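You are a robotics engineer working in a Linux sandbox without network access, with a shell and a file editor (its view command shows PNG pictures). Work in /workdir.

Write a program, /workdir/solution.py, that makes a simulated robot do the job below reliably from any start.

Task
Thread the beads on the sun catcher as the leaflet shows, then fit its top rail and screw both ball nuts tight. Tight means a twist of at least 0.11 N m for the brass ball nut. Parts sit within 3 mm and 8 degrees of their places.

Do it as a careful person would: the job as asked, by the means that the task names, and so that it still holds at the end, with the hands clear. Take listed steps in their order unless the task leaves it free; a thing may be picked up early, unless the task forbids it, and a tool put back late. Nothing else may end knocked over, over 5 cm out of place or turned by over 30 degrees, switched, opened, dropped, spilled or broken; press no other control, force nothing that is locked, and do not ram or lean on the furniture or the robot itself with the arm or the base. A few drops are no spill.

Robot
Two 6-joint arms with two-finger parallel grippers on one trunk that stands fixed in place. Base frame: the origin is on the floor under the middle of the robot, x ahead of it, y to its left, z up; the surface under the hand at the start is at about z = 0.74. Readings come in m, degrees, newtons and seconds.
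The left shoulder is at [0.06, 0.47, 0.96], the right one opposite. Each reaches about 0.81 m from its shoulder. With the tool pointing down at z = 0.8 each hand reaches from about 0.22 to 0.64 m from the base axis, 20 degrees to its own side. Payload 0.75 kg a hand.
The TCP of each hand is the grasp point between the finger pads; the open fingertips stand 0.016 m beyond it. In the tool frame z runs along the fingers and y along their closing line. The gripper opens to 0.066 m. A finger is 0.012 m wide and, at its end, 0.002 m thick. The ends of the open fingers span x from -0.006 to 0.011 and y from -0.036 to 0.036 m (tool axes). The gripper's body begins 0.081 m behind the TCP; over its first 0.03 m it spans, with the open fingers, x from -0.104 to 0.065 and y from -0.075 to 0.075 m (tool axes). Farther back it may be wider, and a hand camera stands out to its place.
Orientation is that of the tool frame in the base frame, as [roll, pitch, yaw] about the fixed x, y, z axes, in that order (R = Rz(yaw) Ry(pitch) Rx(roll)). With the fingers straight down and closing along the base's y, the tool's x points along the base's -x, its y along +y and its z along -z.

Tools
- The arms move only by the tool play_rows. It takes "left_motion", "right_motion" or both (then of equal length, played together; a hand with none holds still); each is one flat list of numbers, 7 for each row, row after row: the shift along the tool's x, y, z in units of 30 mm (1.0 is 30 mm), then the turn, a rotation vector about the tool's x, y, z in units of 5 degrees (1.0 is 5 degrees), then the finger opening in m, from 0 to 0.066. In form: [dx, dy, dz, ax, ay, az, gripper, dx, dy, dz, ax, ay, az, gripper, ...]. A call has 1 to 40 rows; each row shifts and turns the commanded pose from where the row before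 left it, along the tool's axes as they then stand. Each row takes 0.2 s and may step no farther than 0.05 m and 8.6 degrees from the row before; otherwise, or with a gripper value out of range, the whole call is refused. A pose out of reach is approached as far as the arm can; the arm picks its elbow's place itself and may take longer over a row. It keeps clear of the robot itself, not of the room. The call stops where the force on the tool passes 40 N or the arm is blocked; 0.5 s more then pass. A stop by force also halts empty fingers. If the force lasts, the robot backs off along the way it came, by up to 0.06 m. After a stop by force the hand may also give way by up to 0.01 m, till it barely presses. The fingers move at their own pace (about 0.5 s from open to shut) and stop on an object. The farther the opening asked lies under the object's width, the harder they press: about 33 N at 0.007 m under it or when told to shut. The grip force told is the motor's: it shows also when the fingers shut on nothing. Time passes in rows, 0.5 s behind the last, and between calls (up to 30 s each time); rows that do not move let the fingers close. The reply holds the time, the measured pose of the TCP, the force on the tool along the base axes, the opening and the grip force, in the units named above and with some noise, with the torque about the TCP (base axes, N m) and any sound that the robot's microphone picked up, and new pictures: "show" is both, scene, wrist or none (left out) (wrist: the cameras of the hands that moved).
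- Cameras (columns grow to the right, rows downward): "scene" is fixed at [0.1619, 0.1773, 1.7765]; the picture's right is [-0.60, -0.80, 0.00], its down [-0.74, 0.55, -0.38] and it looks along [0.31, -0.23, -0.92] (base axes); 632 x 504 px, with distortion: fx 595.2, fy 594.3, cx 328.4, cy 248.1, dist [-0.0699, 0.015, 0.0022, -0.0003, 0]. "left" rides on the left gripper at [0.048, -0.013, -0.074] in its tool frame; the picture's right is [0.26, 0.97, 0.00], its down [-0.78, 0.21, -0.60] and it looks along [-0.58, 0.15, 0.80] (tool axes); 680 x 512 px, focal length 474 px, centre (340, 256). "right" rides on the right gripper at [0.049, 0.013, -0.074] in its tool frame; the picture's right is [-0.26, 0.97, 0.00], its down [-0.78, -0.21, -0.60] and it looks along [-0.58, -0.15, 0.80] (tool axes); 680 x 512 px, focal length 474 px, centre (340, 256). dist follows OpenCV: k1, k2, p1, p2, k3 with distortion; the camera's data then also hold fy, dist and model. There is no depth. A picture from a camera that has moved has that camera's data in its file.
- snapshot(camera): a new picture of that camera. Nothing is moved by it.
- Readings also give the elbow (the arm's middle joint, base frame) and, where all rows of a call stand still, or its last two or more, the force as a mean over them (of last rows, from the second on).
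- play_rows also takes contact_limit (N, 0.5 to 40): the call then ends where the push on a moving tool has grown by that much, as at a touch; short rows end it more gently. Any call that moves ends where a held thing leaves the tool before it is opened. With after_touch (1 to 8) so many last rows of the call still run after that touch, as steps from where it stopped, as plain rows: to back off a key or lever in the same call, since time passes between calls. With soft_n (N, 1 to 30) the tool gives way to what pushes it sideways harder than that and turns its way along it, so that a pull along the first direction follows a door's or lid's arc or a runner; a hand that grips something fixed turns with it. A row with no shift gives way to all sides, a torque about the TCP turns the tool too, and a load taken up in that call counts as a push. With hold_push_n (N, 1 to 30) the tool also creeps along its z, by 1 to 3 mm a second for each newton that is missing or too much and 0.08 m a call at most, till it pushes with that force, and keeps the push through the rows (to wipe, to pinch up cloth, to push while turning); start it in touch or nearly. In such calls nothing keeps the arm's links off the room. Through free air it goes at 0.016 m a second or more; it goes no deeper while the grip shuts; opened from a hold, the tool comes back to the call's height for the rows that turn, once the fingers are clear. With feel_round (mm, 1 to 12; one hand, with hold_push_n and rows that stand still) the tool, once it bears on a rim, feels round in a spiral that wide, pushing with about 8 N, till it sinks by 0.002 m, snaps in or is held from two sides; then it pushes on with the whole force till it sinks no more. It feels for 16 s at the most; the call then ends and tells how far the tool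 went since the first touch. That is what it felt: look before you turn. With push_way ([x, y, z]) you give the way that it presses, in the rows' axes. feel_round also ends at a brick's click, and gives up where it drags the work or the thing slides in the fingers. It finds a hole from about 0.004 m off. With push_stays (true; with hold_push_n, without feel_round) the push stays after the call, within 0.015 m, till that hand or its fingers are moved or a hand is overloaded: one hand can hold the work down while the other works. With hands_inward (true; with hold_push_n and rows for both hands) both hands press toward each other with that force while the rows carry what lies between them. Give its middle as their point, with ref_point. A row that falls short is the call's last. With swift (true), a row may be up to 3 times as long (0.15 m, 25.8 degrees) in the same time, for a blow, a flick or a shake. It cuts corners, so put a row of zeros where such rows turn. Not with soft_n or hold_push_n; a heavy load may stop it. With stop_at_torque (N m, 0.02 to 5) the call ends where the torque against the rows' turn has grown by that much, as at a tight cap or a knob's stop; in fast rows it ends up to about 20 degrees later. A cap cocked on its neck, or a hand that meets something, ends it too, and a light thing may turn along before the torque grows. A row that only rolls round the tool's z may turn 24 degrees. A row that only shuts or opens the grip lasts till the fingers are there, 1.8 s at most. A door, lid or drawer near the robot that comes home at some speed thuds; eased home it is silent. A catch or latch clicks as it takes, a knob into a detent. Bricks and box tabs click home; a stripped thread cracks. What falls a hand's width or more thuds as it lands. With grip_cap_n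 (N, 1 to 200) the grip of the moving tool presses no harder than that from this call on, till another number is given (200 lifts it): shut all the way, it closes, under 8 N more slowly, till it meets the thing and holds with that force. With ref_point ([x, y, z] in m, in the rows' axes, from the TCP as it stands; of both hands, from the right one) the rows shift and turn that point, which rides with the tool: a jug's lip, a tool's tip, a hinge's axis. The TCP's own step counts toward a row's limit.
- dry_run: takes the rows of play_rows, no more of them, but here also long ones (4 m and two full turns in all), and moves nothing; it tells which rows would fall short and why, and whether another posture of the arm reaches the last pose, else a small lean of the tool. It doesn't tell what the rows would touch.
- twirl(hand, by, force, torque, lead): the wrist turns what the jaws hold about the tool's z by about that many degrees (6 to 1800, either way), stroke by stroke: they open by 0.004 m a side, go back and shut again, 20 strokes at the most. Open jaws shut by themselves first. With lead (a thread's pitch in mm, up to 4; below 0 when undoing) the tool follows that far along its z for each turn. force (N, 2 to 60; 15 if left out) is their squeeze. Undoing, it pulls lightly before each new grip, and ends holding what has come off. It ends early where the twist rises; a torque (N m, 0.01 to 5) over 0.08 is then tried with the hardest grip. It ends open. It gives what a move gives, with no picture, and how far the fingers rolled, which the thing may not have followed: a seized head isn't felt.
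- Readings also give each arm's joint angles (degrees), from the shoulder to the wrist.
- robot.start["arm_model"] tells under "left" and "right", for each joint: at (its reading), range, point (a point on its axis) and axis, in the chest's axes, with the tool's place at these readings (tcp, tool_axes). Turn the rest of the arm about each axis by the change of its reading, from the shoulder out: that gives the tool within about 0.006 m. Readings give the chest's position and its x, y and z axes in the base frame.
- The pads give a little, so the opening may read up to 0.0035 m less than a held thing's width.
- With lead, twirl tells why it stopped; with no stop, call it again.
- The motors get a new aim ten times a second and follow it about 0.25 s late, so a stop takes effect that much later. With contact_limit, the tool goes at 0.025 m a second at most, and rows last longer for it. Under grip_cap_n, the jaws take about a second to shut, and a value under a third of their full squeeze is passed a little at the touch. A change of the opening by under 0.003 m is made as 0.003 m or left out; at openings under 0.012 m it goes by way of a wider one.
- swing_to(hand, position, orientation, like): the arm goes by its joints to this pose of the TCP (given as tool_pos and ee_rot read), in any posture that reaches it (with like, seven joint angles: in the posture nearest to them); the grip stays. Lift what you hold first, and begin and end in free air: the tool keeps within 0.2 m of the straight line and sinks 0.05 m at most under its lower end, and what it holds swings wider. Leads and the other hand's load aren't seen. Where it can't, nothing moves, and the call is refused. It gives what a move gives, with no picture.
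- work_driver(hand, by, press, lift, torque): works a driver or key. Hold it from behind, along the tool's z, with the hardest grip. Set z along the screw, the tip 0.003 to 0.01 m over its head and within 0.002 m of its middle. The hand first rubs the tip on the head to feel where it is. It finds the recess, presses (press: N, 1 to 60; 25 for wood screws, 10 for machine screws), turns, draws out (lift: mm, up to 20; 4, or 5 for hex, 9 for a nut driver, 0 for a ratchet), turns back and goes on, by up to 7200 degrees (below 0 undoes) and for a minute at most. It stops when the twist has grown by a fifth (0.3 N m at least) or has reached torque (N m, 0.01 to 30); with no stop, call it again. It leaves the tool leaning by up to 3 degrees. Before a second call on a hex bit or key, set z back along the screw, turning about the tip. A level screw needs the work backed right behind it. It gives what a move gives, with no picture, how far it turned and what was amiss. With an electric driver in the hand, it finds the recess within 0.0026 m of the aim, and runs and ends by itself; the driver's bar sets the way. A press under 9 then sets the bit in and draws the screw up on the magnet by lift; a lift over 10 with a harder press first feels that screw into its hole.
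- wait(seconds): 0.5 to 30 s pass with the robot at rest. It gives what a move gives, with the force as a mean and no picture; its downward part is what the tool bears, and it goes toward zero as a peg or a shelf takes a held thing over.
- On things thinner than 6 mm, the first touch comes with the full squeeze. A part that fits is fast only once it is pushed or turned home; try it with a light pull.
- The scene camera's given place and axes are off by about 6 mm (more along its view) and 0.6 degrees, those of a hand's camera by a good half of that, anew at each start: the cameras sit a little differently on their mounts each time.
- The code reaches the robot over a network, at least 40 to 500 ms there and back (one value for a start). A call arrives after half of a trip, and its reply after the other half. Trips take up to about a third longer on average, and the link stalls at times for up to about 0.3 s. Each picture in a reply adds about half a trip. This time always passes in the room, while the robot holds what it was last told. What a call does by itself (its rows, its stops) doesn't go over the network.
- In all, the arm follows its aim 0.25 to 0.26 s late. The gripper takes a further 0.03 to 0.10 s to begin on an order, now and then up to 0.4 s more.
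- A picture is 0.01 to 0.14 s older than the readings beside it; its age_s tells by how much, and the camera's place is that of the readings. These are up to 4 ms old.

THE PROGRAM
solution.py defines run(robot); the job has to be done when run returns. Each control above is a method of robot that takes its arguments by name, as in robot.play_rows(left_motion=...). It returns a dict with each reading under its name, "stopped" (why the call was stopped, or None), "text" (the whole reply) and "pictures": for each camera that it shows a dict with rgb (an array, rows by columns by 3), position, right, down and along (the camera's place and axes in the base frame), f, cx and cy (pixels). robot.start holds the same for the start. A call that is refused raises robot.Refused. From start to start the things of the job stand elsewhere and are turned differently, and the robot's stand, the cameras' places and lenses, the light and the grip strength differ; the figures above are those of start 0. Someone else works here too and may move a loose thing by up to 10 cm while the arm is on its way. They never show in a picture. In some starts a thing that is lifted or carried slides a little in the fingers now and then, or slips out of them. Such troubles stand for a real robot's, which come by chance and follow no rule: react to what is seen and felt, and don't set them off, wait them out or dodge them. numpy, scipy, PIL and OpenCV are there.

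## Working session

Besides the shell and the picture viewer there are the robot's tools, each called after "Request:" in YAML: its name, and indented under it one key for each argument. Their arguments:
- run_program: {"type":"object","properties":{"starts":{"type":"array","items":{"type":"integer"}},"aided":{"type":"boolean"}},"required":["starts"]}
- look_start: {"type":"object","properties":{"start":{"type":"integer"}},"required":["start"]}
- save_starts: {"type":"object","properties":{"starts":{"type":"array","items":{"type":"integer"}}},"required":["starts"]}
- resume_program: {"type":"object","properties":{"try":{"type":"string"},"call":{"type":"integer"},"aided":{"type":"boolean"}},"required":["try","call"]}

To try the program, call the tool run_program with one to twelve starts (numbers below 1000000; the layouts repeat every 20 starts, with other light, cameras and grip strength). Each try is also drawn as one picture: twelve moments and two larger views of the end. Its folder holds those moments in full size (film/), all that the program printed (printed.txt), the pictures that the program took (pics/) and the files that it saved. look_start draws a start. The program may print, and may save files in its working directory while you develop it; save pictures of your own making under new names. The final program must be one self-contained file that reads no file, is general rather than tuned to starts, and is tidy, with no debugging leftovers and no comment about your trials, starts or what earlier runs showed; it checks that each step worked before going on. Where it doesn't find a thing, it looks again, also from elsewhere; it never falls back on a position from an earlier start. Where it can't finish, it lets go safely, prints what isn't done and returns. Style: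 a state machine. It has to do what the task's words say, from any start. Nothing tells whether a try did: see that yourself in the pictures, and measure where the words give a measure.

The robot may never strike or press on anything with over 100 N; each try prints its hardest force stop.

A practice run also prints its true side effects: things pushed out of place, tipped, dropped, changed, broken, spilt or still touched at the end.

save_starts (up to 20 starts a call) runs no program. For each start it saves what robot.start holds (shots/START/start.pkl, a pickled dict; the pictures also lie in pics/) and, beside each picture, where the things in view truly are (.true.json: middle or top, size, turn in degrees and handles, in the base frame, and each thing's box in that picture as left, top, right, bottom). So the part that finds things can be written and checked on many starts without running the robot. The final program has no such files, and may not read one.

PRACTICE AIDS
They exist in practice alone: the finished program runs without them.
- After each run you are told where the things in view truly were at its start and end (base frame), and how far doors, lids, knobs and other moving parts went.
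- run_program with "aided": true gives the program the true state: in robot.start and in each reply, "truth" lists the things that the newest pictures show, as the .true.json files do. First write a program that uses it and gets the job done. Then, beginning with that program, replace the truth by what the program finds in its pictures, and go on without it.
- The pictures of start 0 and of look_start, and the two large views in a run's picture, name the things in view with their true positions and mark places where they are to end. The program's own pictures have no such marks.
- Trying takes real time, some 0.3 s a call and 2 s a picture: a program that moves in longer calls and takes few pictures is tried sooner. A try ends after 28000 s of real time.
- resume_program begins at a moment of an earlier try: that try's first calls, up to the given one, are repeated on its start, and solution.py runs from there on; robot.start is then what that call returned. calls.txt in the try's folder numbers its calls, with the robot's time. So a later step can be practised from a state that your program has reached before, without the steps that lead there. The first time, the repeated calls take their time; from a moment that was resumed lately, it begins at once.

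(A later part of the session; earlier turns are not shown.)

View /workdir/tmp/a.png

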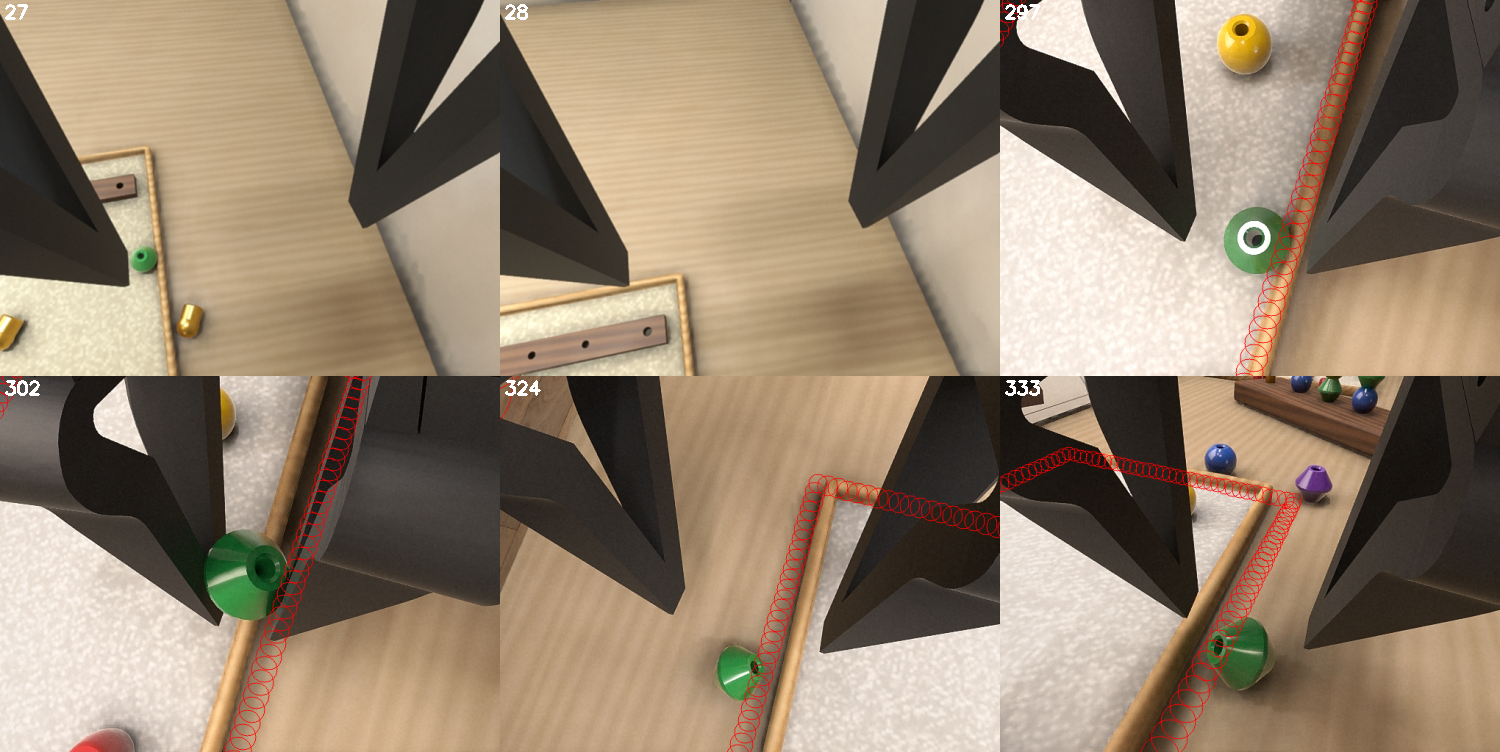

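```bash
cd /workdir && ls && wc -l src/* && cat src/f_room.py src/g_plans.py
```

```text
base.py
build.py
cal0.py
e1.py
e2.py
e3.py
e4.py
e5.py
e6.py
ed.py
err.py
err2.py
fing.py
geo.py
hv.py
lib.py
mont.py
mv.py
ns.sh
pics
prof.py
runs
shots
solution.py
src
start0
t1.py
t10.py
t11.py
t12.py
t13.py
t14.py
t15.py
t16.py
t17.py
t18.py
t19.py
t2.py
t20.py
t21.py
t22.py
t23.py
t24.py
t25.py
t26.py
t27.py
t28.py
t3.py
t4.py
t5.py
t6.py
t7.py
t8.py
t9.py
tips.py
tmp
vis0.py
   169 src/a_geometry.py
   104 src/b_shapes.py
   232 src/c_vision.py
   372 src/d_arm.py
    70 src/dev.py
   126 src/e_parts.py
   146 src/f_room.py
   290 src/g_plans.py
   357 src/h_worker.py
   377 src/i_job.py
  2243 total


# -------------------------------------------------------------------- room

def hand_pieces(opening):
    """The fingers, their knuckles, the camera and the gripper's body as convex pieces in the tool's axes."""
    knuckles = [slab((36, 44, 36), -64, 0) + [2 * MM, side * (opening / 2 + 26 * MM), 0] for side in (1, -1)]
    camera = slab((26, 60, 26), -80, 0) + [52 * MM, 0, 0]
    body = slab((169, 150, 150), -156, 0) - [19.5 * MM, 0, 0]
    return [finger.points for finger in finger_shape(opening, -50)] + knuckles + [camera, body]


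@lru_cache(maxsize=None)
def hand_faces(opening):
    """The hand's corners and its pieces' face planes, with the room that the bulky pieces should keep."""
    hulls = [ConvexHull(piece) for piece in hand_pieces(opening)]
    extra = [0, 0, 4 * MM, 4 * MM, 4 * MM, 6 * MM]
    corners = np.vstack([np.c_[hull.points[hull.vertices], [room] * len(hull.vertices)] for hull, room in zip(hulls, extra)])
    return corners, [np.unique(hull.equations.round(6), axis=0) - [0, 0, 0, room] for hull, room in zip(hulls, extra)]


def clearance(tool, opening, balls):
    """How far a hand stays from some balls; its fingertips may come close to the table."""
    corners, pieces = hand_faces(round(opening, 3))
    local = tool.into(balls[:, :3])
    near = np.all((local > corners[:, :3].min(axis=0) - 0.04) & (local < corners[:, :3].max(axis=0) + 0.04), axis=1)
    local, radii = local[near], balls[near, 3]
    gaps = [np.min(np.max(local @ faces[:, :3].T + faces[:, 3], axis=1) - radii, initial=1.0) for faces in pieces]
    bulky = corners[corners[:, 3] > 0]
    return min(*gaps, np.min(tool.out(bulky[:, :3])[:, 2] - bulky[:, 3]) - FELT)


class Room:
    """What is known of the things on the table."""

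    TRAYS = ((0.168, 0.22), (0.24, 0.24))
    LEAFLET = (0.42, 0.32, 67)
    STAND = ((0.14, 0.82), (0.172, 0.82), (0.172, 0.785))  # x and z just inside the robot's own stand

    def __init__(self, calibration):
        self.calibration = calibration
        self.loose, self.mounted = [], []
        self.trays, self.leaflet, self.near_edge = [], None, None
        self.fixtures = np.vstack([balls_along([x, -0.6, z], [x, 0.6, z], 0.025) for x, z in self.STAND])

    @property
    def frame(self):
        return self.calibration.frame

    def mount(self, part, step):
        """Notes a part as sitting on the frame, in whose axes its pose is then told."""
        part.pose = upright([step.x * MM, 0, step.z * MM])
        self.mounted = [other for other in self.mounted if other is not part] + [part]
        self.calibration.shape = self.frame_shape(self.mounted)

    @staticmethod
    def frame_shape(parts):
        studs = FRAME[-2:]
        if any(part.kind == "rail" for part in parts):
            bare = [x for x in POSTS if not any(part.kind == "nut" and part.pose.p[0] * x > 0 for part in parts)]
            studs = [stud_shape(x, RAIL_TOP, "light")._replace(mark=True) for x in bare]
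        return FRAME[:-2] + studs + [part.cover for part in parts]

    def floor(self, point):
        inside = [np.all(abs(tray.into(point)[:2]) < np.array(size) / 2) for tray, size in self.trays]
        return FELT if any(inside) else TABLE

    def balls(self, without=None, frame=None, rods=RODS):
        """Everything on the table but one part, as balls."""
        frame = frame or self.frame
        return np.vstack([self.fixtures, placed(frame_balls(rods), frame)]
                         + [placed(part.balls, frame @ part.pose) for part in self.mounted if part is not without]
                         + [placed(part.balls, part.pose) for part in self.loose if part is not without])

    def free_spots(self, arm, part):
        """Places for a part, on the table or in a tray, with room around them; the handiest for this arm first."""
        spots = level_grid((self.near_edge + 0.06, 0.6), (-0.5, 0.4), TABLE + 15 * MM, 0.015).reshape(-1, 3)
        balls = self.balls(part)
        room = np.min(cdist(spots, balls[:, :3]) - balls[:, 3], axis=1)
        reach = length((spots - arm.linkage.shoulder)[:, :2])
        cost = length(spots - part.pose.p) + 2 * abs(reach - 0.4) - 4 * np.minimum(room, 0.05)
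        return [spots[k] for k in np.argsort(cost) if room[k] > 0.028 and 0.27 < reach[k] < 0.54]

    def hide_frame(self, view):
        for solid in self.calibration.shape:
            view.block(self.frame.out(solid.points), 4)

    def hide_leaflet(self, view):
        width, height, slope = self.LEAFLET
        top = height * np.array([np.cos(np.radians(slope)), 0, np.sin(np.radians(slope))])
        view.block(self.leaflet.out([np.add(corner, [0, side * width / 2, 0])
                                     for corner in ([0, 0, 0], top, [0.2, 0, 0]) for side in (1, -1)]))

    def find_fixtures(self, views):
        """Finds both trays, the leaflet and the table's near edge."""
        plan = Plan(views, TABLE + 6 * MM)
        pale = (plan.g > 1.035 * plan.r) & (plan.g > 0.6)
        y = plan.grid[..., 1] - self.frame.p[1]
        self.trays, sticks = [], []
        for size, side in zip(self.TRAYS, (1, -1)):
            for tray in plan.boxes(pale & (y * side > 0), np.subtract(size, 0.02), np.r_[-12:13, 78:103], 20 * MM):
                self.trays.append((tray, size))
                corners = tray.out((np.r_[size, 0] / 2 - [4 * MM, 4 * MM, MM]) * [[1, 1, 1], [1, -1, 1], [-1, -1, 1], [-1, 1, 1]])
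                sticks += [balls_along(a, b, 5 * MM) for a, b in zip(corners, np.roll(corners, 1, axis=0))]
        printed = (plan.b > 1.1 * plan.r) | plan.walnut
        behind = plan.grid[..., 0] > max([tray.p[0] + size[0] / 2 for tray, size in self.trays], default=0) - 0.04
        width, height, slope = self.LEAFLET
        strips = plan.boxes(printed & behind, (0.05, width), np.r_[-16:17], 30 * MM)
        if len(self.trays) < 2 or not strips:
            raise Trouble("the trays or the leaflet aren't to be seen")
        bright = plan.share(plan.g > 0.7)[:, abs(y[0]) < 0.35].sum(axis=1)
        rows = plan.grid[:, 0, 0]
        off_table = (bright < 0.5 * plan.seen[:, abs(y[0]) < 0.35].sum(axis=1) + 10) & (rows < self.frame.p[0])
        self.near_edge = np.max(rows[off_table], initial=rows[0])
        self.leaflet = Pose(strips[0].out([-0.025, 0, -6 * MM]), strips[0].R)
        for up in np.arange(0, height, 12 * MM):
            middle = turn_y(-slope) @ [up, 0, -10 * MM]
            sticks.append(balls_along(*self.leaflet.out([middle + [0, side * width / 2, 0] for side in (1, -1)]), 14 * MM))
        self.fixtures = np.vstack([self.fixtures, *sticks])

    def survey(self, views, least=0.3):
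        """Replaces what is known of the loose parts wherever these views show the table."""
        for view in views:
            self.hide_frame(view)
        if self.leaflet is None:
            self.find_fixtures(views)
        for view in views:
            self.hide_leaflet(view)
        plan = Plan(views, TABLE + 13 * MM, x_range=(self.near_edge, 0.78))
        found = []
        if not any(part.kind == "rail" for part in self.mounted):
            rails = plan.boxes(plan.walnut, np.array(RAIL[:2]) * MM, np.arange(-90, 90, 2), 10 * MM)
            found += [Part("rail", pose) for pose in rails]
        paints = list(Plan.PAINTS)
        density = np.array([plan.density(paint) for paint in paints])
        while density.max() > least:
            k, i, j = np.unravel_index(np.argmax(density), density.shape)
            away = length(plan.grid - plan.grid[i, j])
            kind = paints[k]
            if kind == "gold":
                kind = "nut" if np.median(plan.hue[plan.painted(kind) & (away < 10 * MM)]) < 41 else "yellow"
            found.append(Part(kind, upright(plan.grid[i, j])))
            density[:, away < 17 * MM] = 0
            density[k, away < 20 * MM] = 0
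        shown = plan.grid[plan.seen]
        self.loose = found + [part for part in self.loose if length(shown - part.pose.p).min() > 12 * MM]


# ------------------------------------------------------------------- plans

PAD = np.array([3.6, 0, 10]) * MM  # The middle of the finger pads, in the tool's axes.
TIPS = np.array([3.6, 0, 12.5]) * MM  # A shallow hold, which keeps the fingers over a tray's rim.
NUT_HOLD = np.array([0.6, 0, 8.5]) * MM  # A nut is held close to the tool's axis.
TURN_HOLD = np.array([0.0, 0, 8.5]) * MM  # Turned right on that axis, it doesn't drag the frame along.
COLLAR_HOLD = np.array([2.8, 0, 5.0]) * MM  # With the fingertips on its collar's flats, a nut takes most twist.
PLUMB = -26  # At this tilt the camera looks straight down on what the pads hold.
ROD_HOLD = ROD_TOP - 12  # The height at which the frame is carried by its middle rod, in mm.


class Grip(namedtuple("Grip", "azimuth tilt opening hold", defaults=(PAD,))):
    """A way to hold a thing: the tool's direction, the opening before it shuts, and the held point in its axes."""

    @property
    def axes(self):
        return pointing(self.azimuth, self.tilt)

    def at(self, point):
        return Pose(point - self.axes @ self.hold, self.axes)


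def cheapest(options, extra=lambda option: 0.0):
    """The best of some (cost, option) pairs, where an extra cost is slow to reckon; (inf, None) if none will do."""
    best = np.inf, None
    for cost, option in sorted(options, key=lambda pair: pair[0]):
        if cost >= best[0]:
            break
        cost += extra(option)
        if cost < best[0]:
            best = cost, option
    return best


def strain(arm, poses, opening, balls):
    """A cost for a stretched arm and for little room around the hand; infinite where it won't do."""
    ease = gap = np.inf
    for pose in poses:
        ease = min(ease, arm.ease(pose))
        if ease < 2:
            return np.inf
    for pose in poses:
        gap = min(gap, clearance(pose, opening, balls))
        if gap < 0.5 * MM:
            return np.inf
    return 3 * max(0, 5 - gap / MM) ** 2 + max(0, 8 - ease) ** 2 + max(0, 62 - arm.joints_for(poses[0])[2]) / 2


def grip_strain(arm, grip, point, balls):
    """The strain of coming to a point with a grip, and of leaving upward."""
    pose = grip.at(point)
    back = arm.behind(pose)
    way = [pose, back, arm.above(back), arm.above(pose), arm.reachable(pose.shifted(UP * 0.04)),
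           arm.reachable(back.shifted(UP * 0.04))]
    return strain(arm, way, grip.opening, balls) + 60 * sum(pose.is_near(snag, 0.03, 17) for snag in arm.snags)


def best_grip(arm, point, width, tilt, balls, hold=PAD, azimuths=None):
    """The best grip at one tilt for a thing of this width, from any side or from the given ones."""
    bearing = arm.bearing(point)
    azimuths = bearing + np.arange(-160, 161, 10) if azimuths is None else azimuths
    grips = [(abs(wrap(azimuth - bearing)) / 15 + cost, Grip(azimuth, tilt, width + spare * MM, hold))
             for azimuth in azimuths for spare, cost in ((14, 0), (9, 12), (6, 40))]
    return cheapest(grips, lambda grip: grip_strain(arm, grip, point, balls))


def frame_path(start, goal):
    """Poses from one place of the frame to another; it begins to turn once it is under way."""
    yaw = heading(start.R[:, 0])
    change = wrap(heading(goal.R[:, 0]) - yaw)
    count = int(max(length(goal.p - start.p) / 0.03, abs(change) / 10)) + 2
    return [upright(start.p + (goal.p - start.p) * share, yaw + change * max(0, (share - 0.25) / 0.75))
            for share in np.arange(1, count + 1) / count]


def base_gap(middles, yaw, balls):
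    """How far the frame's base stays from some balls, seen from above, for one or more places."""
    offsets = (balls[:, :3] - np.reshape(middles, (-1, 1, 3))) @ turn_z(yaw)
    return np.min(length(np.maximum(abs(offsets[..., :2]) - np.array(BASE[:2]) * MM / 2, 0)) - balls[:, 3], axis=1)


Turn = namedtuple("Turn", "grip spot axes")
Carry = namedtuple("Carry", "arm grip goal lift")


class Planner:
    """Chooses grips and places. Each method returns (cost, choice), or (inf, None)."""

    def __init__(self, room, arms):
        self.room, self.arms = room, arms
        self.left, self.right = arms

    def handling(self, arm, part, step):
        """The cost of using an arm and a part for a step, also where the part would first have to be moved."""
        cost = self.mounting(arm, part, step)[0]
        if cost < np.inf:
            return np.clip(cost - 30, 0, 300)
        beyond = length((part.pose.p - arm.linkage.shoulder)[:2]) > 0.68
        return 300 + min(self.any_grip(arm, part)[0], 300) + 1000 * beyond

    def any_grip(self, arm, part, balls=None, tilts=(20, 30, 10, 0, 40, -15, 48, -28)):
        """Some grip by which an arm can look at a part and take it."""
        balls = self.room.balls(part) if balls is None else balls
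        for rank, tilt in enumerate(tilts):
            cost, grip = best_grip(arm, part.pose.p, part.width, tilt, balls)
            if grip:
                return cost + 5 * rank, grip
        return np.inf, None

    def threading(self, arm, bead, x):
        """The grips, at one tilt, to take a standing bead and to bring it to the rod at x.

        The camera is unsure of a bead's distance, which does no harm where it looks straight down the hole.
        """
        tip = self.room.frame.out([x * MM, 0, ROD_TOP * MM])
        at_bead, at_rod = self.room.balls(bead), self.room.balls(rods=[rod for rod in RODS if rod != x])
        options = []
        for tilt in sorted(range(-40, 41, 5), key=lambda tilt: abs(tilt - PLUMB)):
            if 1.5 * abs(tilt - PLUMB) > cheapest(options)[0]:
                break
            cost, over_rod = best_grip(arm, tip + UP * 5 * MM, bead.width, tilt, at_rod)
            if over_rod:
                more, grip = best_grip(arm, bead.pose.p, bead.width, tilt, at_bead)
                options.append((cost + more + 1.5 * abs(tilt - PLUMB), (grip, over_rod)))
        return cheapest(options)

    def railing(self, arm, rail):
        """The grips, at one tilt, to take the rail by its middle and to bring it over the frame."""
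        frame, balls, options = self.room.frame, self.room.balls(rail), []
        for tilt in (0, 10, -10, 20, -20):
            (cost, grip), (more, over_frame) = (
                best_grip(arm, point, rail.width, tilt, near, TIPS, heading(pose.R[:, 0]) + np.array([0, 180]))
                for point, pose, near in ((rail.pose.p, rail.pose, balls),
                                          (frame.out([0, 0, STUD_TOP * MM]), frame, self.room.balls(rail, rods=()))))
            options.append((cost + more + abs(tilt), (grip, over_frame)))
        return cheapest(options)

    def screwing(self, arm, nut, x):
        """Upright grips with the nut on the tool's axis, so that rolling the tool turns it."""
        hold, top = NUT_HOLD, self.room.frame.out([x * MM, 0, (STUD_TOP + NUT / 2) * MM])
        cost, grip = best_grip(arm, nut.pose.p, nut.width, 0, self.room.balls(nut), hold)
        wound_back = arm.bearing(top) + np.array([140, 110, 80])
        more, over_stud = best_grip(arm, top, nut.width, 0, self.room.balls(nut), hold, wound_back)
        return cheapest([(cost + more, (grip, over_stud))])

    def mounting(self, arm, part, step):
        """The grips to take a standing part and to bring it to its place."""
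        if part.kind == "rail":
            return self.railing(arm, part)
        return (self.screwing if part.kind == "nut" else self.threading)(arm, part, step.x)

    def setting_down(self, arm, part, tilt, rise, azimuths=None):
        """A free spot, and tool axes at a tilt, to set a part down whose middle ends rise above the floor."""
        balls = self.room.balls(part)
        options = []
        for rank, spot in enumerate(self.room.free_spots(arm, part)[:60]):
            if rank > cheapest(options)[0]:
                break
            point = np.r_[spot[:2], self.room.floor(spot) + rise]
            cost, grip = best_grip(arm, point, part.width, tilt, balls, azimuths=azimuths)
            options += [(cost + rank, (point, grip.axes))] if grip else []
        return cheapest(options)

    def standing_up(self, arm, part):
        """Takes a lying part at one tilt and sets it down at another, so that it stands.

        A nut that is upside down is laid on its side.
        """
        balls, rise = self.room.balls(part), part.points[:, 2].max()
        places = {}

        def place(tilt):
            if tilt not in places:
                places[tilt] = self.setting_down(arm, part, tilt, rise)
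            return places[tilt]

        options = []
        for axis in (part.pose.axis, -part.pose.axis)[:1 if part.kind == "nut" else 2]:
            lean, asides = angle_between(axis, UP), (0, -8, 8)
            if part.kind == "nut" and lean > 135:
                lean, asides = 60, range(0, 360, 20)
            for first in (-32, -25, -15, 0, 15, 30, 40, 48):
                for sense in (1, -1):
                    last = int(np.clip(5 * round((first + sense * lean) / 5), -32, 50))
                    left = abs(lean - abs(last - first))
                    if left < 23:
                        cost = left + 3 * max(left - 17, 0) + max(abs(first - 9), abs(last - 9)) / 4
                        options.append((cost, (first, last, heading(axis * sense) + np.array(asides))))
        best = np.inf, None
        for cost, (first, last, azimuths) in sorted(options, key=lambda pair: pair[0]):
            for rank, azimuth in enumerate(azimuths):
                more, grip = best_grip(arm, part.pose.p, part.width, first, balls, azimuths=[azimuth])
                total = cost + more + 15 * (rank > 0)
                if total < best[0] and total + place(last)[0] < best[0]:
                    best = total + place(last)[0], Turn(grip, *place(last)[1])
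        return best

    def moving(self, arm, part, handy):
        """Takes a part as it lies and sets it down, turned about the upright, where handy(part) costs least."""
        balls = self.room.balls(part)
        options = []
        for azimuth in heading(part.pose.axis) + np.arange(0, 360, 15):
            askew = 0 if part.stands else 40 * abs(np.sin(np.radians(azimuth - heading(part.pose.axis))))
            options += [(askew + abs(tilt - 10) / 4 + cost, (part.width_across(azimuth), tilt, balls, hold, [azimuth]))
                        for tilt in range(-30, 46, 5) for hold, cost in ((PAD, 0), (TIPS, 30))]
        _, way = cheapest(options, lambda way: best_grip(arm, part.pose.p, *way)[0])
        grip = way and best_grip(arm, part.pose.p, *way)[1]
        if not grip:
            return np.inf, None
        pose, rise = part.pose, part.pose.p[2] - self.room.floor(part.pose.p)
        options = []
        for spot in self.room.free_spots(arm, part)[:40:4]:
            point = np.r_[spot[:2], self.room.floor(spot) + rise]
            for azimuth in arm.bearing(point) + np.arange(-150, 151, 30):
                turned = grip._replace(azimuth=azimuth)
                if grip_strain(arm, turned, point, balls) < 30:
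                    part.pose = Pose(point, turned.axes @ grip.axes.T @ pose.R)
                    options.append((handy(part)[0], Turn(grip, point, turned.axes)))
                    part.pose = pose
            if cheapest(options)[0] < 60:
                break
        return cheapest(options)

    def reach_cost(self, middles, yaw):
        """How badly the arms have to stretch to work on the frame at some places."""
        def farthest(arm, xs):
            spots = np.reshape(middles, (-1, 1, 3)) + np.outer(xs, turn_z(yaw)[:, 0]) * MM
            return length((spots - arm.linkage.shoulder)[..., :2]).max(axis=1) / MM

        posts, rods = farthest(self.right, POSTS), farthest(self.left, RODS)
        cost = np.maximum(posts - 505, 0) ** 2 / 40 + np.maximum(rods - 640, 0) ** 2 / 50
        return np.where((posts < 562) & (rods < 700), cost, np.inf)

    def crowding(self, frame):
        """How hard the loose parts near the frame are to take with the frame at a place."""
        near = [part for part in self.room.loose if part.kind != "rail" and length(part.pose.p - frame.p) < 0.2]
        costs = [min(self.any_grip(arm, part, self.room.balls(part, frame))[0]
                     for arm in ([self.right] if part.kind == "nut" else self.arms)) for part in near]
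        return sum(min(cost / 3, 150) for cost in costs)

    def carrying(self, goal):
        """The arm, grip and lift to carry the frame to a goal."""
        start, others = self.room.frame, self.room.balls(frame=upright([0, 0, 0]))
        path = frame_path(start, goal)
        low, high = others[abs(others[:, 2] - TABLE) < 0.045], others[others[:, 2] > TABLE + 0.03]
        gaps = [min(base_gap(pose.p, heading(pose.R[:, 0]), balls)[0] for pose in path) for balls in (low, high)]
        if gaps[1] < 8 * MM:
            return np.inf, None
        lift = 0.016 if gaps[0] > 8 * MM else 0.042
        point, balls = start.p + UP * ROD_HOLD * MM, self.room.balls(rods=(RODS[0], RODS[2]))
        change = wrap(heading(goal.R[:, 0]) - heading(start.R[:, 0]))

        def effort(choice):
            arm, grip = choice
            way = [(pose @ start.inverse() @ grip.at(point)).shifted(UP * (lift + 0.035)) for pose in path]
            return grip_strain(arm, grip, point, balls) + strain(arm, way, 0.0, others)

        choices = [(abs(tilt - 20) / 3 + max(abs(twist), abs(end)) / 5, (arm, Grip(arm.bearing(point) + twist, tilt, 0.022)))
                   for arm in self.arms for tilt in range(0, 46, 5) for twist in range(-100, 101, 10)
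                   for end in [wrap(arm.bearing(point) + twist + change - arm.bearing(goal.p))]]
        cost, choice = cheapest(choices, effort)
        return (cost + 20 * (lift > 0.02), Carry(*choice, goal, lift)) if choice else (np.inf, None)

    def frame_place(self):
        """A way to carry the frame to a free place where both arms can work on it."""
        start, others = self.room.frame, self.room.balls(frame=upright([0, 0, 0]))
        others = others[(abs(others[:, 2] - TABLE) < 0.04) & (abs(others[:, 1] + 0.06) < 0.3)]
        grid = level_grid((0.26, 0.5), (-0.2, 0.06), TABLE, 5 * MM).reshape(-1, 3)
        places = []
        for change in range(-110, 111, 5):
            yaw = heading(start.R[:, 0]) + change
            margins = grid[:, 0] - abs(turn_z(yaw)[0, :2]) @ BASE[:2] * MM / 2 - self.room.near_edge
            middles = grid[(self.reach_cost(grid, yaw) < np.inf) & (margins > 5 * MM)]
            margins = margins[(self.reach_cost(grid, yaw) < np.inf) & (margins > 5 * MM)]
            gaps = base_gap(middles, yaw, others)
            costs = (self.reach_cost(middles, yaw) + np.maximum(30 - gaps / MM, 0) ** 2 / 8 + abs(change) / 6
                     + np.maximum(35 - margins / MM, 0) ** 2 / 25 + 60 * length(middles - start.p))
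            places += [(cost, middle, yaw) for cost, middle, gap in zip(costs, middles, gaps) if gap > 10 * MM]
        tried, best = [], (np.inf, None)
        for cost, middle, yaw in sorted(places, key=lambda place: place[0]):
            if len(tried) == 25 or cost >= best[0]:
                break
            if all(length(middle - other) / 0.02 + abs(yaw - turned) / 20 > 1 for other, turned in tried):
                tried.append((middle, yaw))
                more, carry = self.carrying(upright(middle, yaw))
                if cost + more < best[0]:
                    best = cheapest([best, (cost + more + self.crowding(carry.goal), carry)])
        return best
```

```bash
cd /workdir && cat src/i_job.py
```

```text
# --------------------------------------------------------------------- job

TIGHT = 0.11  # The least twist of a tight nut, in N m.
STROKE = 145  # The wrist rolls this far to either side.
FEED = 0.7 * MM  # One stroke takes a nut down by this much.
CLEAR = 0.046  # With this opening the fingers roll round a nut without touching it.


class Job(Worker):
    """The state machine. Each state is a method that returns the next state."""

    PATIENCE = 10  # So many setbacks in a row, and the job is given up.

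    def __init__(self, robot):
        super().__init__(robot)
        self.todo = [list(stage) for stage in STAGES]
        self.step = self.part = self.grip = self.nut_pose = None
        self.calibrated = self.unchecked = self.seated = False
        self.setbacks = self.surveys = self.carries = self.strokes = self.tightenings = 0
        self.drags, self.tried = [], []

    def work(self, state=None):
        state = state or self.calibrate
        while state:
            note("state", state.__name__, checkpoint(self, state))  # DEV
            try:
                state = state()
            except (Trouble, np.linalg.LinAlgError) as trouble:
                note("TROUBLE", str(trouble))  # DEV
                print(f"Setback: {trouble}.")
                self.setbacks += 1
                state = self.recover if self.setbacks < self.PATIENCE else self.finish
            if self.setbacks > self.PATIENCE + 3:
                state = self.report()

    def calibrate(self):
        finger_views, frame_views = [], []
        self.calibration.reset()
        for arm in self.arms[::-1]:
            self.arm = arm
            finger_views += self.search_fingers()
        for arm in self.arms:
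            self.use(arm)
            frame_views.append(self.search_frame(moved=not frame_views))
            frame_views += self.circle_frame(((35, 5, 0.27), (40, 30, 0.25), (0, 35, 0.36), (-40, 30, 0.25),
                                              (-35, 5, 0.27), (0, -10, 0.36), (0, 15, 0.22)))
        if min(sum(view.arm is arm for view in frame_views) for arm in self.arms) < 5:
            raise Trouble("too few pictures show the frame")
        self.calibration.refine(finger_views, frame_views)
        self.calibrated = True
        note("calibrated", len(frame_views), self.calibration.place, self.left.errors, self.right.errors)  # DEV
        return self.survey

    def survey(self):
        """Looks over the whole table, each time from other sides."""
        views, twist = [], (0, 30, -30)[self.surveys % 3]
        self.surveys += 1
        for arm in sorted(self.arms, key=lambda arm: arm is not self.arm):
            self.use(arm)
            views += [self.look_at(np.array([x, y, TABLE]), twist, tilt, 0.34) for x, y, tilt in SURVEY[arm.side]]
        self.room.survey(views, 0.3 if self.setbacks < 3 else 0.2)
        note("surveyed", len(self.room.loose), [str(p) for p in self.room.loose if p.kind in ("nut", "rail")])  # DEV
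        return self.place_frame

    def place_frame(self):
        """Brings the frame to where both arms can work on it."""
        frame = self.room.frame
        now = self.planner.reach_cost(frame.p, heading(frame.R[:, 0]))[0] + self.planner.crowding(frame)
        if now < (300 if self.room.mounted else 40) or self.carries > 4:
            return self.choose
        cost, carry = self.planner.frame_place()
        note("frame plan", now, cost, carry and (carry.arm.side, carry.grip[:3], carry.goal.p, heading(carry.goal.R[:, 0]), carry.lift))  # DEV
        if cost + 20 > now or not carry:
            return self.choose
        self.carries += 1
        self.use(carry.arm)
        self.carry_frame(carry.goal, carry.grip, carry.lift)
        for arm in sorted(self.arms, key=lambda arm: arm is not self.arm):
            self.use(arm)
            self.search_frame(moved=arm is carry.arm)
            self.circle_frame(((35, 25, 0.25), (-35, 25, 0.25)))
            note("frame now", self.calibration.place)  # DEV
        return self.choose if self.room.frame.is_near(carry.goal, 0.015, 10) else self.place_frame

    def choose(self):
        """Picks a step of the stage that is due, and the part and the arm for it."""
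        self.todo = [stage for stage in self.todo if stage]
        if not self.todo:
            return self.finish
        if self.todo[0][0].kind == "twist":
            self.step = self.todo[0][-1]
            self.part = next(part for part in self.room.mounted if part.kind == "nut" and part.pose.p[0] * self.step.x > 0)
            self.use(self.right)
            self.nut_pose, self.strokes, self.seated = self.room.frame @ self.part.pose, 0, False
            return self.reach_nut
        options = [(10 * (arm is not self.arm) + 300 * length(part.pose.p - arm.home.p)
                    + 150 * sum(side == arm.side and length(point - part.pose.p) < 0.015 for side, point in self.tried),
                    (step, part, arm))
                   for step in self.todo[0] for part in self.room.loose if part.kind == step.kind
                   for arm in ([self.right] if part.kind in ("nut", "rail") else self.arms)]
        if not options:
            raise Trouble(f"no {self.todo[0][0].kind} part is to be seen")
        _, (self.step, self.part, arm) = cheapest(options, lambda option: self.planner.handling(*option[::-1]))
        note("chosen", self.step, arm.side, self.part.pose.p)  # DEV
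        self.tried.append((arm.side, self.part.pose.p))
        self.use(arm)
        return self.fetch

    def fetch(self):
        """Looks at the part, and takes it if it stands so that it can be mounted."""
        arm, part = self.arm, self.part
        _, grips = self.planner.mounting(arm, part, self.step)
        for _ in range(2):
            self.inspect(part, grips[0] if grips else self.planner.any_grip(arm, part)[1])
            _, grips = self.planner.mounting(arm, part, self.step)
            note("mounting", _, grips and [grip[:3] for grip in grips])  # DEV
            if not grips or not part.stands:
                return self.regrasp
            if self.faces(part, grips[0]):
                break
        with self.trying(grips[0].at(part.pose.p)):
            self.take(part, grips[0])
        self.grip, self.unchecked = grips[1], True
        return {"rail": self.fit_rail, "nut": self.start_nut}.get(part.kind, self.thread)

    def regrasp(self):
        """Stands a lying part up, or moves a part to where it is easier to get at."""
        arm, part, planner = self.arm, self.part, self.planner
        self.setbacks += 0.4
        cost, turn = (np.inf, None) if part.stands else planner.standing_up(arm, part)
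        if not turn:
            cost, turn = planner.moving(arm, part, lambda part: planner.mounting(arm, part, self.step) if part.stands
                                        else planner.standing_up(arm, part))
        note("regrasp", cost, turn and (turn.grip[:3], turn.spot, heading(-turn.axes[:, 0]), angle_between(-turn.axes[:, 2], UP)))  # DEV
        if not turn:
            raise Trouble(f"the {part} can't be got at")
        with self.trying(turn.grip.at(part.pose.p)):
            self.take(part, turn.grip)
            self.put_down(turn.spot, turn.axes)
        return self.fetch

    def thread(self):
        """Puts the held bead over its rod's tip and lets it slide down."""
        with self.trying(self.grip.at(self.room.frame.out([self.step.x * MM, 0, ROD_TOP * MM]))):
            Insertion(self, self.step.x, self.grip.axes).slip_on(10)
        self.let_go(11 * MM)
        self.arm.shift(UP * 0.03, step=0.015)
        return self.check

    def fit_rail(self):
        """Lowers the held rail over both studs, down to the posts' shoulders."""
        arm, rail, sighting = self.arm, self.held, Sighting(self.room)
        way_round = turn_z(180 * ((self.grip.axes @ rail.pose.R[:, 0]) @ sighting.pose.R[:, 0] < 0))

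        def tool_over(gap):
            return sighting.pose @ Pose(UP * (STUD_TOP + gap + RAIL[2] / 2) * MM, way_round) @ rail.pose.inverse()

        def ends():
            return sighting.pose.into((arm.tool @ rail.pose).out([[x * MM, 0, -RAIL[2] / 2 * MM] for x in POSTS])) / MM

        for attempt in range(4):
            for x in POSTS:
                aside = sighting.pose.R[:, 0] * 0.8 * x * MM - tool_over(0).R[:, 1] * 0.03
                self.travel(arm.reachable(tool_over(48).shifted(aside)), rest=3, show="wrist")
                if not self.sight(sighting, 1.5 * (attempt > 0 and x < 0)):
                    raise Trouble("the frame isn't where it was")
            arm.go(tool_over(48), tool_over(24), rest=0)
            for _ in range(10):
                arm.hover(tool_over(4).p, 0.6 * MM)
                self.watch_held()
                misses = length(abs(ends()[:, :2]) - [POSTS[1], 0])
                note("over", ends().ravel(), misses)  # DEV
                if misses.max() < 1.0 and np.ptp(ends()[:, 2]) < 4:
                    break
                arm.shift(UP * 0.015)
                arm.twist(arm.tool.step_to(tool_over(0))[:3])
                arm.offsets = []
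            arm.sink(tool_over(SHOULDER - STUD_TOP - 1).p[2], 4 * MM, 6.0)
            self.watch_held(2.0)
            note("down", ends().ravel(), arm.read("contact_force"))  # DEV
            if ends()[:, 2].max() < SHOULDER + 6:
                self.let_go(13 * MM)
                arm.shift(UP * 0.04, step=0.012)
                return self.check
            arm.shift(UP * 0.04, step=0.008)
        raise Trouble("the rail doesn't go on")

    def start_nut(self):
        """Sets the held nut on its stud and gives it a first turn."""
        arm, insertion = self.arm, Insertion(self, self.step.x, self.grip.axes)
        insertion.slip_on(4)
        arm.roll(STROKE - arm.rolled, 12)
        note("started", insertion.miss(), arm.read("contact_force"))  # DEV
        arm.shift(UP * 4 * MM)
        self.let_go(13 * MM)
        arm.shift(UP * 0.04, step=0.012)
        return self.check

    def follow_nut(self, view):
        """Finds the nut on its stud, which the frame may have been dragged along with. Its height is reckoned."""
        nut, covariance = self.part, spread(0.7, (2, 2, 0.1))
        prior = upright([*self.nut_pose.p[:2], TABLE + nut.pose.p[2]])
        fit, _ = nut.fit(view, prior, covariance)
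        if support(fit, least=40) < 0.6:
            shifts = level_grid((-12, 13), (-12, 13), 0.0, 4).reshape(-1, 3) * MM
            fit, _ = nut.best_fit(view, [prior.shifted(shift) for shift in shifts], covariance)
        note("nut", (fit.pose.p - self.room.frame.out([self.step.x * MM, 0, self.step.z * MM])) / MM, "in tool", view.tool.into(fit.pose.p) / MM, fit.found, fit.expected, pose=fit.pose, kind="nut")  # DEV
        if support(fit, least=40) < 0.4:
            raise Trouble("the nut isn't to be seen on its stud")
        self.nut_pose = upright(fit.pose.p)

    def lower_nut(self, by):
        """Notes that the nut has gone down its stud, at most to the rail."""
        self.part.pose = upright([self.step.x * MM, 0, max(self.part.pose.p[2] - by, self.step.z * MM)])

    def reach_nut(self):
        """Brings the open hand down around a started nut."""
        arm = self.arm
        grip = Grip(arm.bearing(self.nut_pose.p) + STROKE - 100, 0, CLEAR, TURN_HOLD)
        self.travel(arm.reachable(grip.at(self.nut_pose.p + UP * 0.045)), grip=CLEAR, rest=2, show="wrist")
        self.follow_nut(arm.look())
        arm.go(grip.at(self.nut_pose.p + UP * 0.04), rest=0)
        arm.hover(grip.at(self.nut_pose.p + UP * 0.022).p, 1.5 * MM)
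        arm.sink(grip.at(self.nut_pose.p + UP * 5 * MM).p[2])
        return self.wind_back

    def wind_back(self):
        """Rolls the open hand back around the nut until it comes to rest centred on it.

        Rolling shakes the joints loose, so the hand settles where the command has it; that is what gets corrected.
        """
        arm = self.arm
        self.strokes += 1
        if self.strokes > 20:
            raise Trouble("the nut doesn't get tight")
        arm.set_grip(CLEAR, rest=4, show="wrist")
        self.follow_nut(arm.look())
        if length((arm.tool.out(TURN_HOLD) - self.nut_pose.p)[:2]) > 7 * MM:
            arm.shift(UP * 0.04, step=0.012)
            return self.reach_nut
        hold = COLLAR_HOLD + [0, 0, 4 * MM] if self.seated else TURN_HOLD
        for attempt in range(12):
            if arm.rolled < 60 - STROKE:
                arm.roll(100 - STROKE - arm.rolled)
            arm.roll(-STROKE - arm.rolled, show="wrist")
            self.follow_nut(arm.look())
            miss = arm.tool.into(self.nut_pose.p) - hold
            centred = np.all(abs(miss) < np.array([1.4, 1.8, 2.0]) * (1 + attempt / 12) * MM)
            if length(miss) > 0.7 * MM and not (centred and self.seated):
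                arm.shift(arm.tool.R @ miss * 0.7)
            if centred:
                return self.tighten if self.seated else self.run_down
        raise Trouble("the hand doesn't get centred on the nut")

    @property
    def twist(self):
        """The twist on the nut: the torque that is read, less the wrist's own drag."""
        return self.arm.torque - max(np.median(self.drags or [0.06]), 0.04)

    def run_down(self):
        """Turns the nut by one stroke of the wrist, slowly where it may meet the rail."""
        arm = self.arm
        near = self.part.pose.p[2] < (self.step.z + 2.2) * MM
        self.seated = self.strokes % 12 == 0
        arm.set_grip(0.0, rest=6, grip_cap_n=200)
        for _ in range(4):
            stopped = arm.roll(60, 5.1 if near else 12.1, stop_at_torque=0.08)
            note("stroke", stopped and stopped[:60], arm.rolled, arm.read("moment"), arm.load, arm.opening)  # DEV
            if stopped or self.twist > 0.08:
                self.seated = near
                self.lower_nut(3 * MM if near else 1.5 * MM)
                break
            self.lower_nut(FEED / 4)
            self.drags.append(arm.torque)
        return self.wind_back

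    def tighten(self):
        """Takes the seated nut by its collar and turns it bit by bit until the twist is well over the least.

        The fingers slip round the collar until they bear on its flats. They go down to it without
        rolling, since an open fingertip that low would catch on the rail.
        """
        arm, twists, start = self.arm, [], self.arm.command.p
        arm.set_grip(0.02, rest=4)
        arm.sink(self.nut_pose.p[2] + COLLAR_HOLD[2], 2 * MM)
        note("collar", arm.tool.into(self.nut_pose.p) / MM, arm.load, (arm.command.p - start) / MM)  # DEV
        arm.set_grip(0.0, rest=6, grip_cap_n=200)
        openings = []  # DEV
        enough, most = (1.5 if self.tightenings < 2 else 1.3) * TIGHT, 0.0
        while len(twists) < 24 and most < enough:
            arm.roll(2.5)
            twists.append(self.twist)
            openings.append(arm.opening / MM)  # DEV
            most = max(most, np.sum(twists[-3:]) / 3)
        note("tight" if most >= enough else "not tight", most, np.median(self.drags), np.array(twists), arm.load, arm.read("grasp_force"), np.array(openings).round(1))  # DEV
        arm.roll(-1)
        arm.set_grip(0.03, rest=4)
        if most < enough:
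            self.seated = most > 0.07
            self.tightenings += self.seated
            arm.shift(start - arm.command.p + UP * 0.012, -UP * 0.012, step=0.008)
            return self.wind_back
        print(f"The nut at {self.step.x} mm took a twist of {most:.2f} N m.")
        self.unchecked = True
        arm.shift(UP * 0.04, step=0.012)
        return self.check

    def in_place(self):
        """Looks, if need be from several sides, whether the part of the step sits in its place."""
        step, room = self.step, self.room
        part, pose = Part(step.kind.replace("twist", "nut"), None), upright([step.x * MM, 0, step.z * MM])
        self.calibration.loosen_frame(*((5, 3) if step.kind == "twist" else (1.5, 0.7)))
        for twist in (0, 45, -45):
            view = self.look_at(room.frame.out([step.x * MM / 2, 0, (step.z + 70) * MM / 2]), twist, 10, 0.24)
            if not self.calibration.see_frame(view, (16, 10, 6, 4, 2.5, 2.5), 30):
                note("check: no frame")  # DEV
                if not self.calibration.find_frame(view, moved=True):
                    continue
            fit, _ = part.fit(view, room.frame @ pose, spread(1.5, (0.7, 0.7, 1.5)), (6, 4, 2.5, 2.5))
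            note("check", self.calibration.place, (room.frame @ pose).step_to(fit.pose), fit.found, fit.expected, "absent:", part.fit(view, room.frame @ pose.shifted(UP * 0.02), spread(1.5, (0.7, 0.7, 1.5)), (6, 4, 2.5, 2.5))[0].found, pose=fit.pose, kind=part.kind)  # DEV
            if support(fit, least=25) > 0.45 and abs(fit.pose.p[2] - TABLE - step.z * MM) < (2 if step.kind == "twist" else 3) * MM:
                return True
        return False

    def tick_off(self):
        self.room.mount(self.part, self.step)
        self.todo[0].remove(self.step)
        self.setbacks, self.tightenings, self.unchecked = 0, 0, False
        self.tried, self.left.snags, self.right.snags = [], [], []

    def check(self):
        """Makes sure of a step before the next one is begun."""
        if not self.in_place():
            raise Trouble(f"the {self.part} isn't in its place")
        self.tick_off()
        return self.choose

    def free_hand(self):
        """Puts a held part back where it came from, or else lets go of whatever is between the fingers."""
        arm = self.arm
        if self.held and arm.opening > self.held.width - 7 * MM:
            arm.shift(UP * 0.03, step=0.01)
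            self.put_down(*self.origin)
            self.unchecked = False
        else:
            self.let_go(max(0.012, 0.03 - arm.opening))
            arm.shift(UP * 0.03, step=0.01)

    def recover(self):
        """Frees the hand, finds the frame anew, and sees whether the last step has worked after all."""
        self.free_hand()
        self.park()
        self.arm.swing_to(self.arm.home)
        if not self.calibrated:
            return self.calibrate
        self.search_frame(moved=True)
        self.circle_frame(((35, 25, 0.25), (-35, 25, 0.25)))
        if self.unchecked and self.in_place():
            self.tick_off()
        self.unchecked = False
        return self.survey

    def finish(self):
        """Takes the hands away."""
        self.free_hand()
        self.park()
        return self.report

    def report(self):
        missing = [f"{step.kind} at {step.x} mm" for stage in self.todo for step in stage]
        print("Not done: " + ", ".join(missing) if missing else "The sun catcher is assembled.")


def run(robot):
    Job(robot).work()
```

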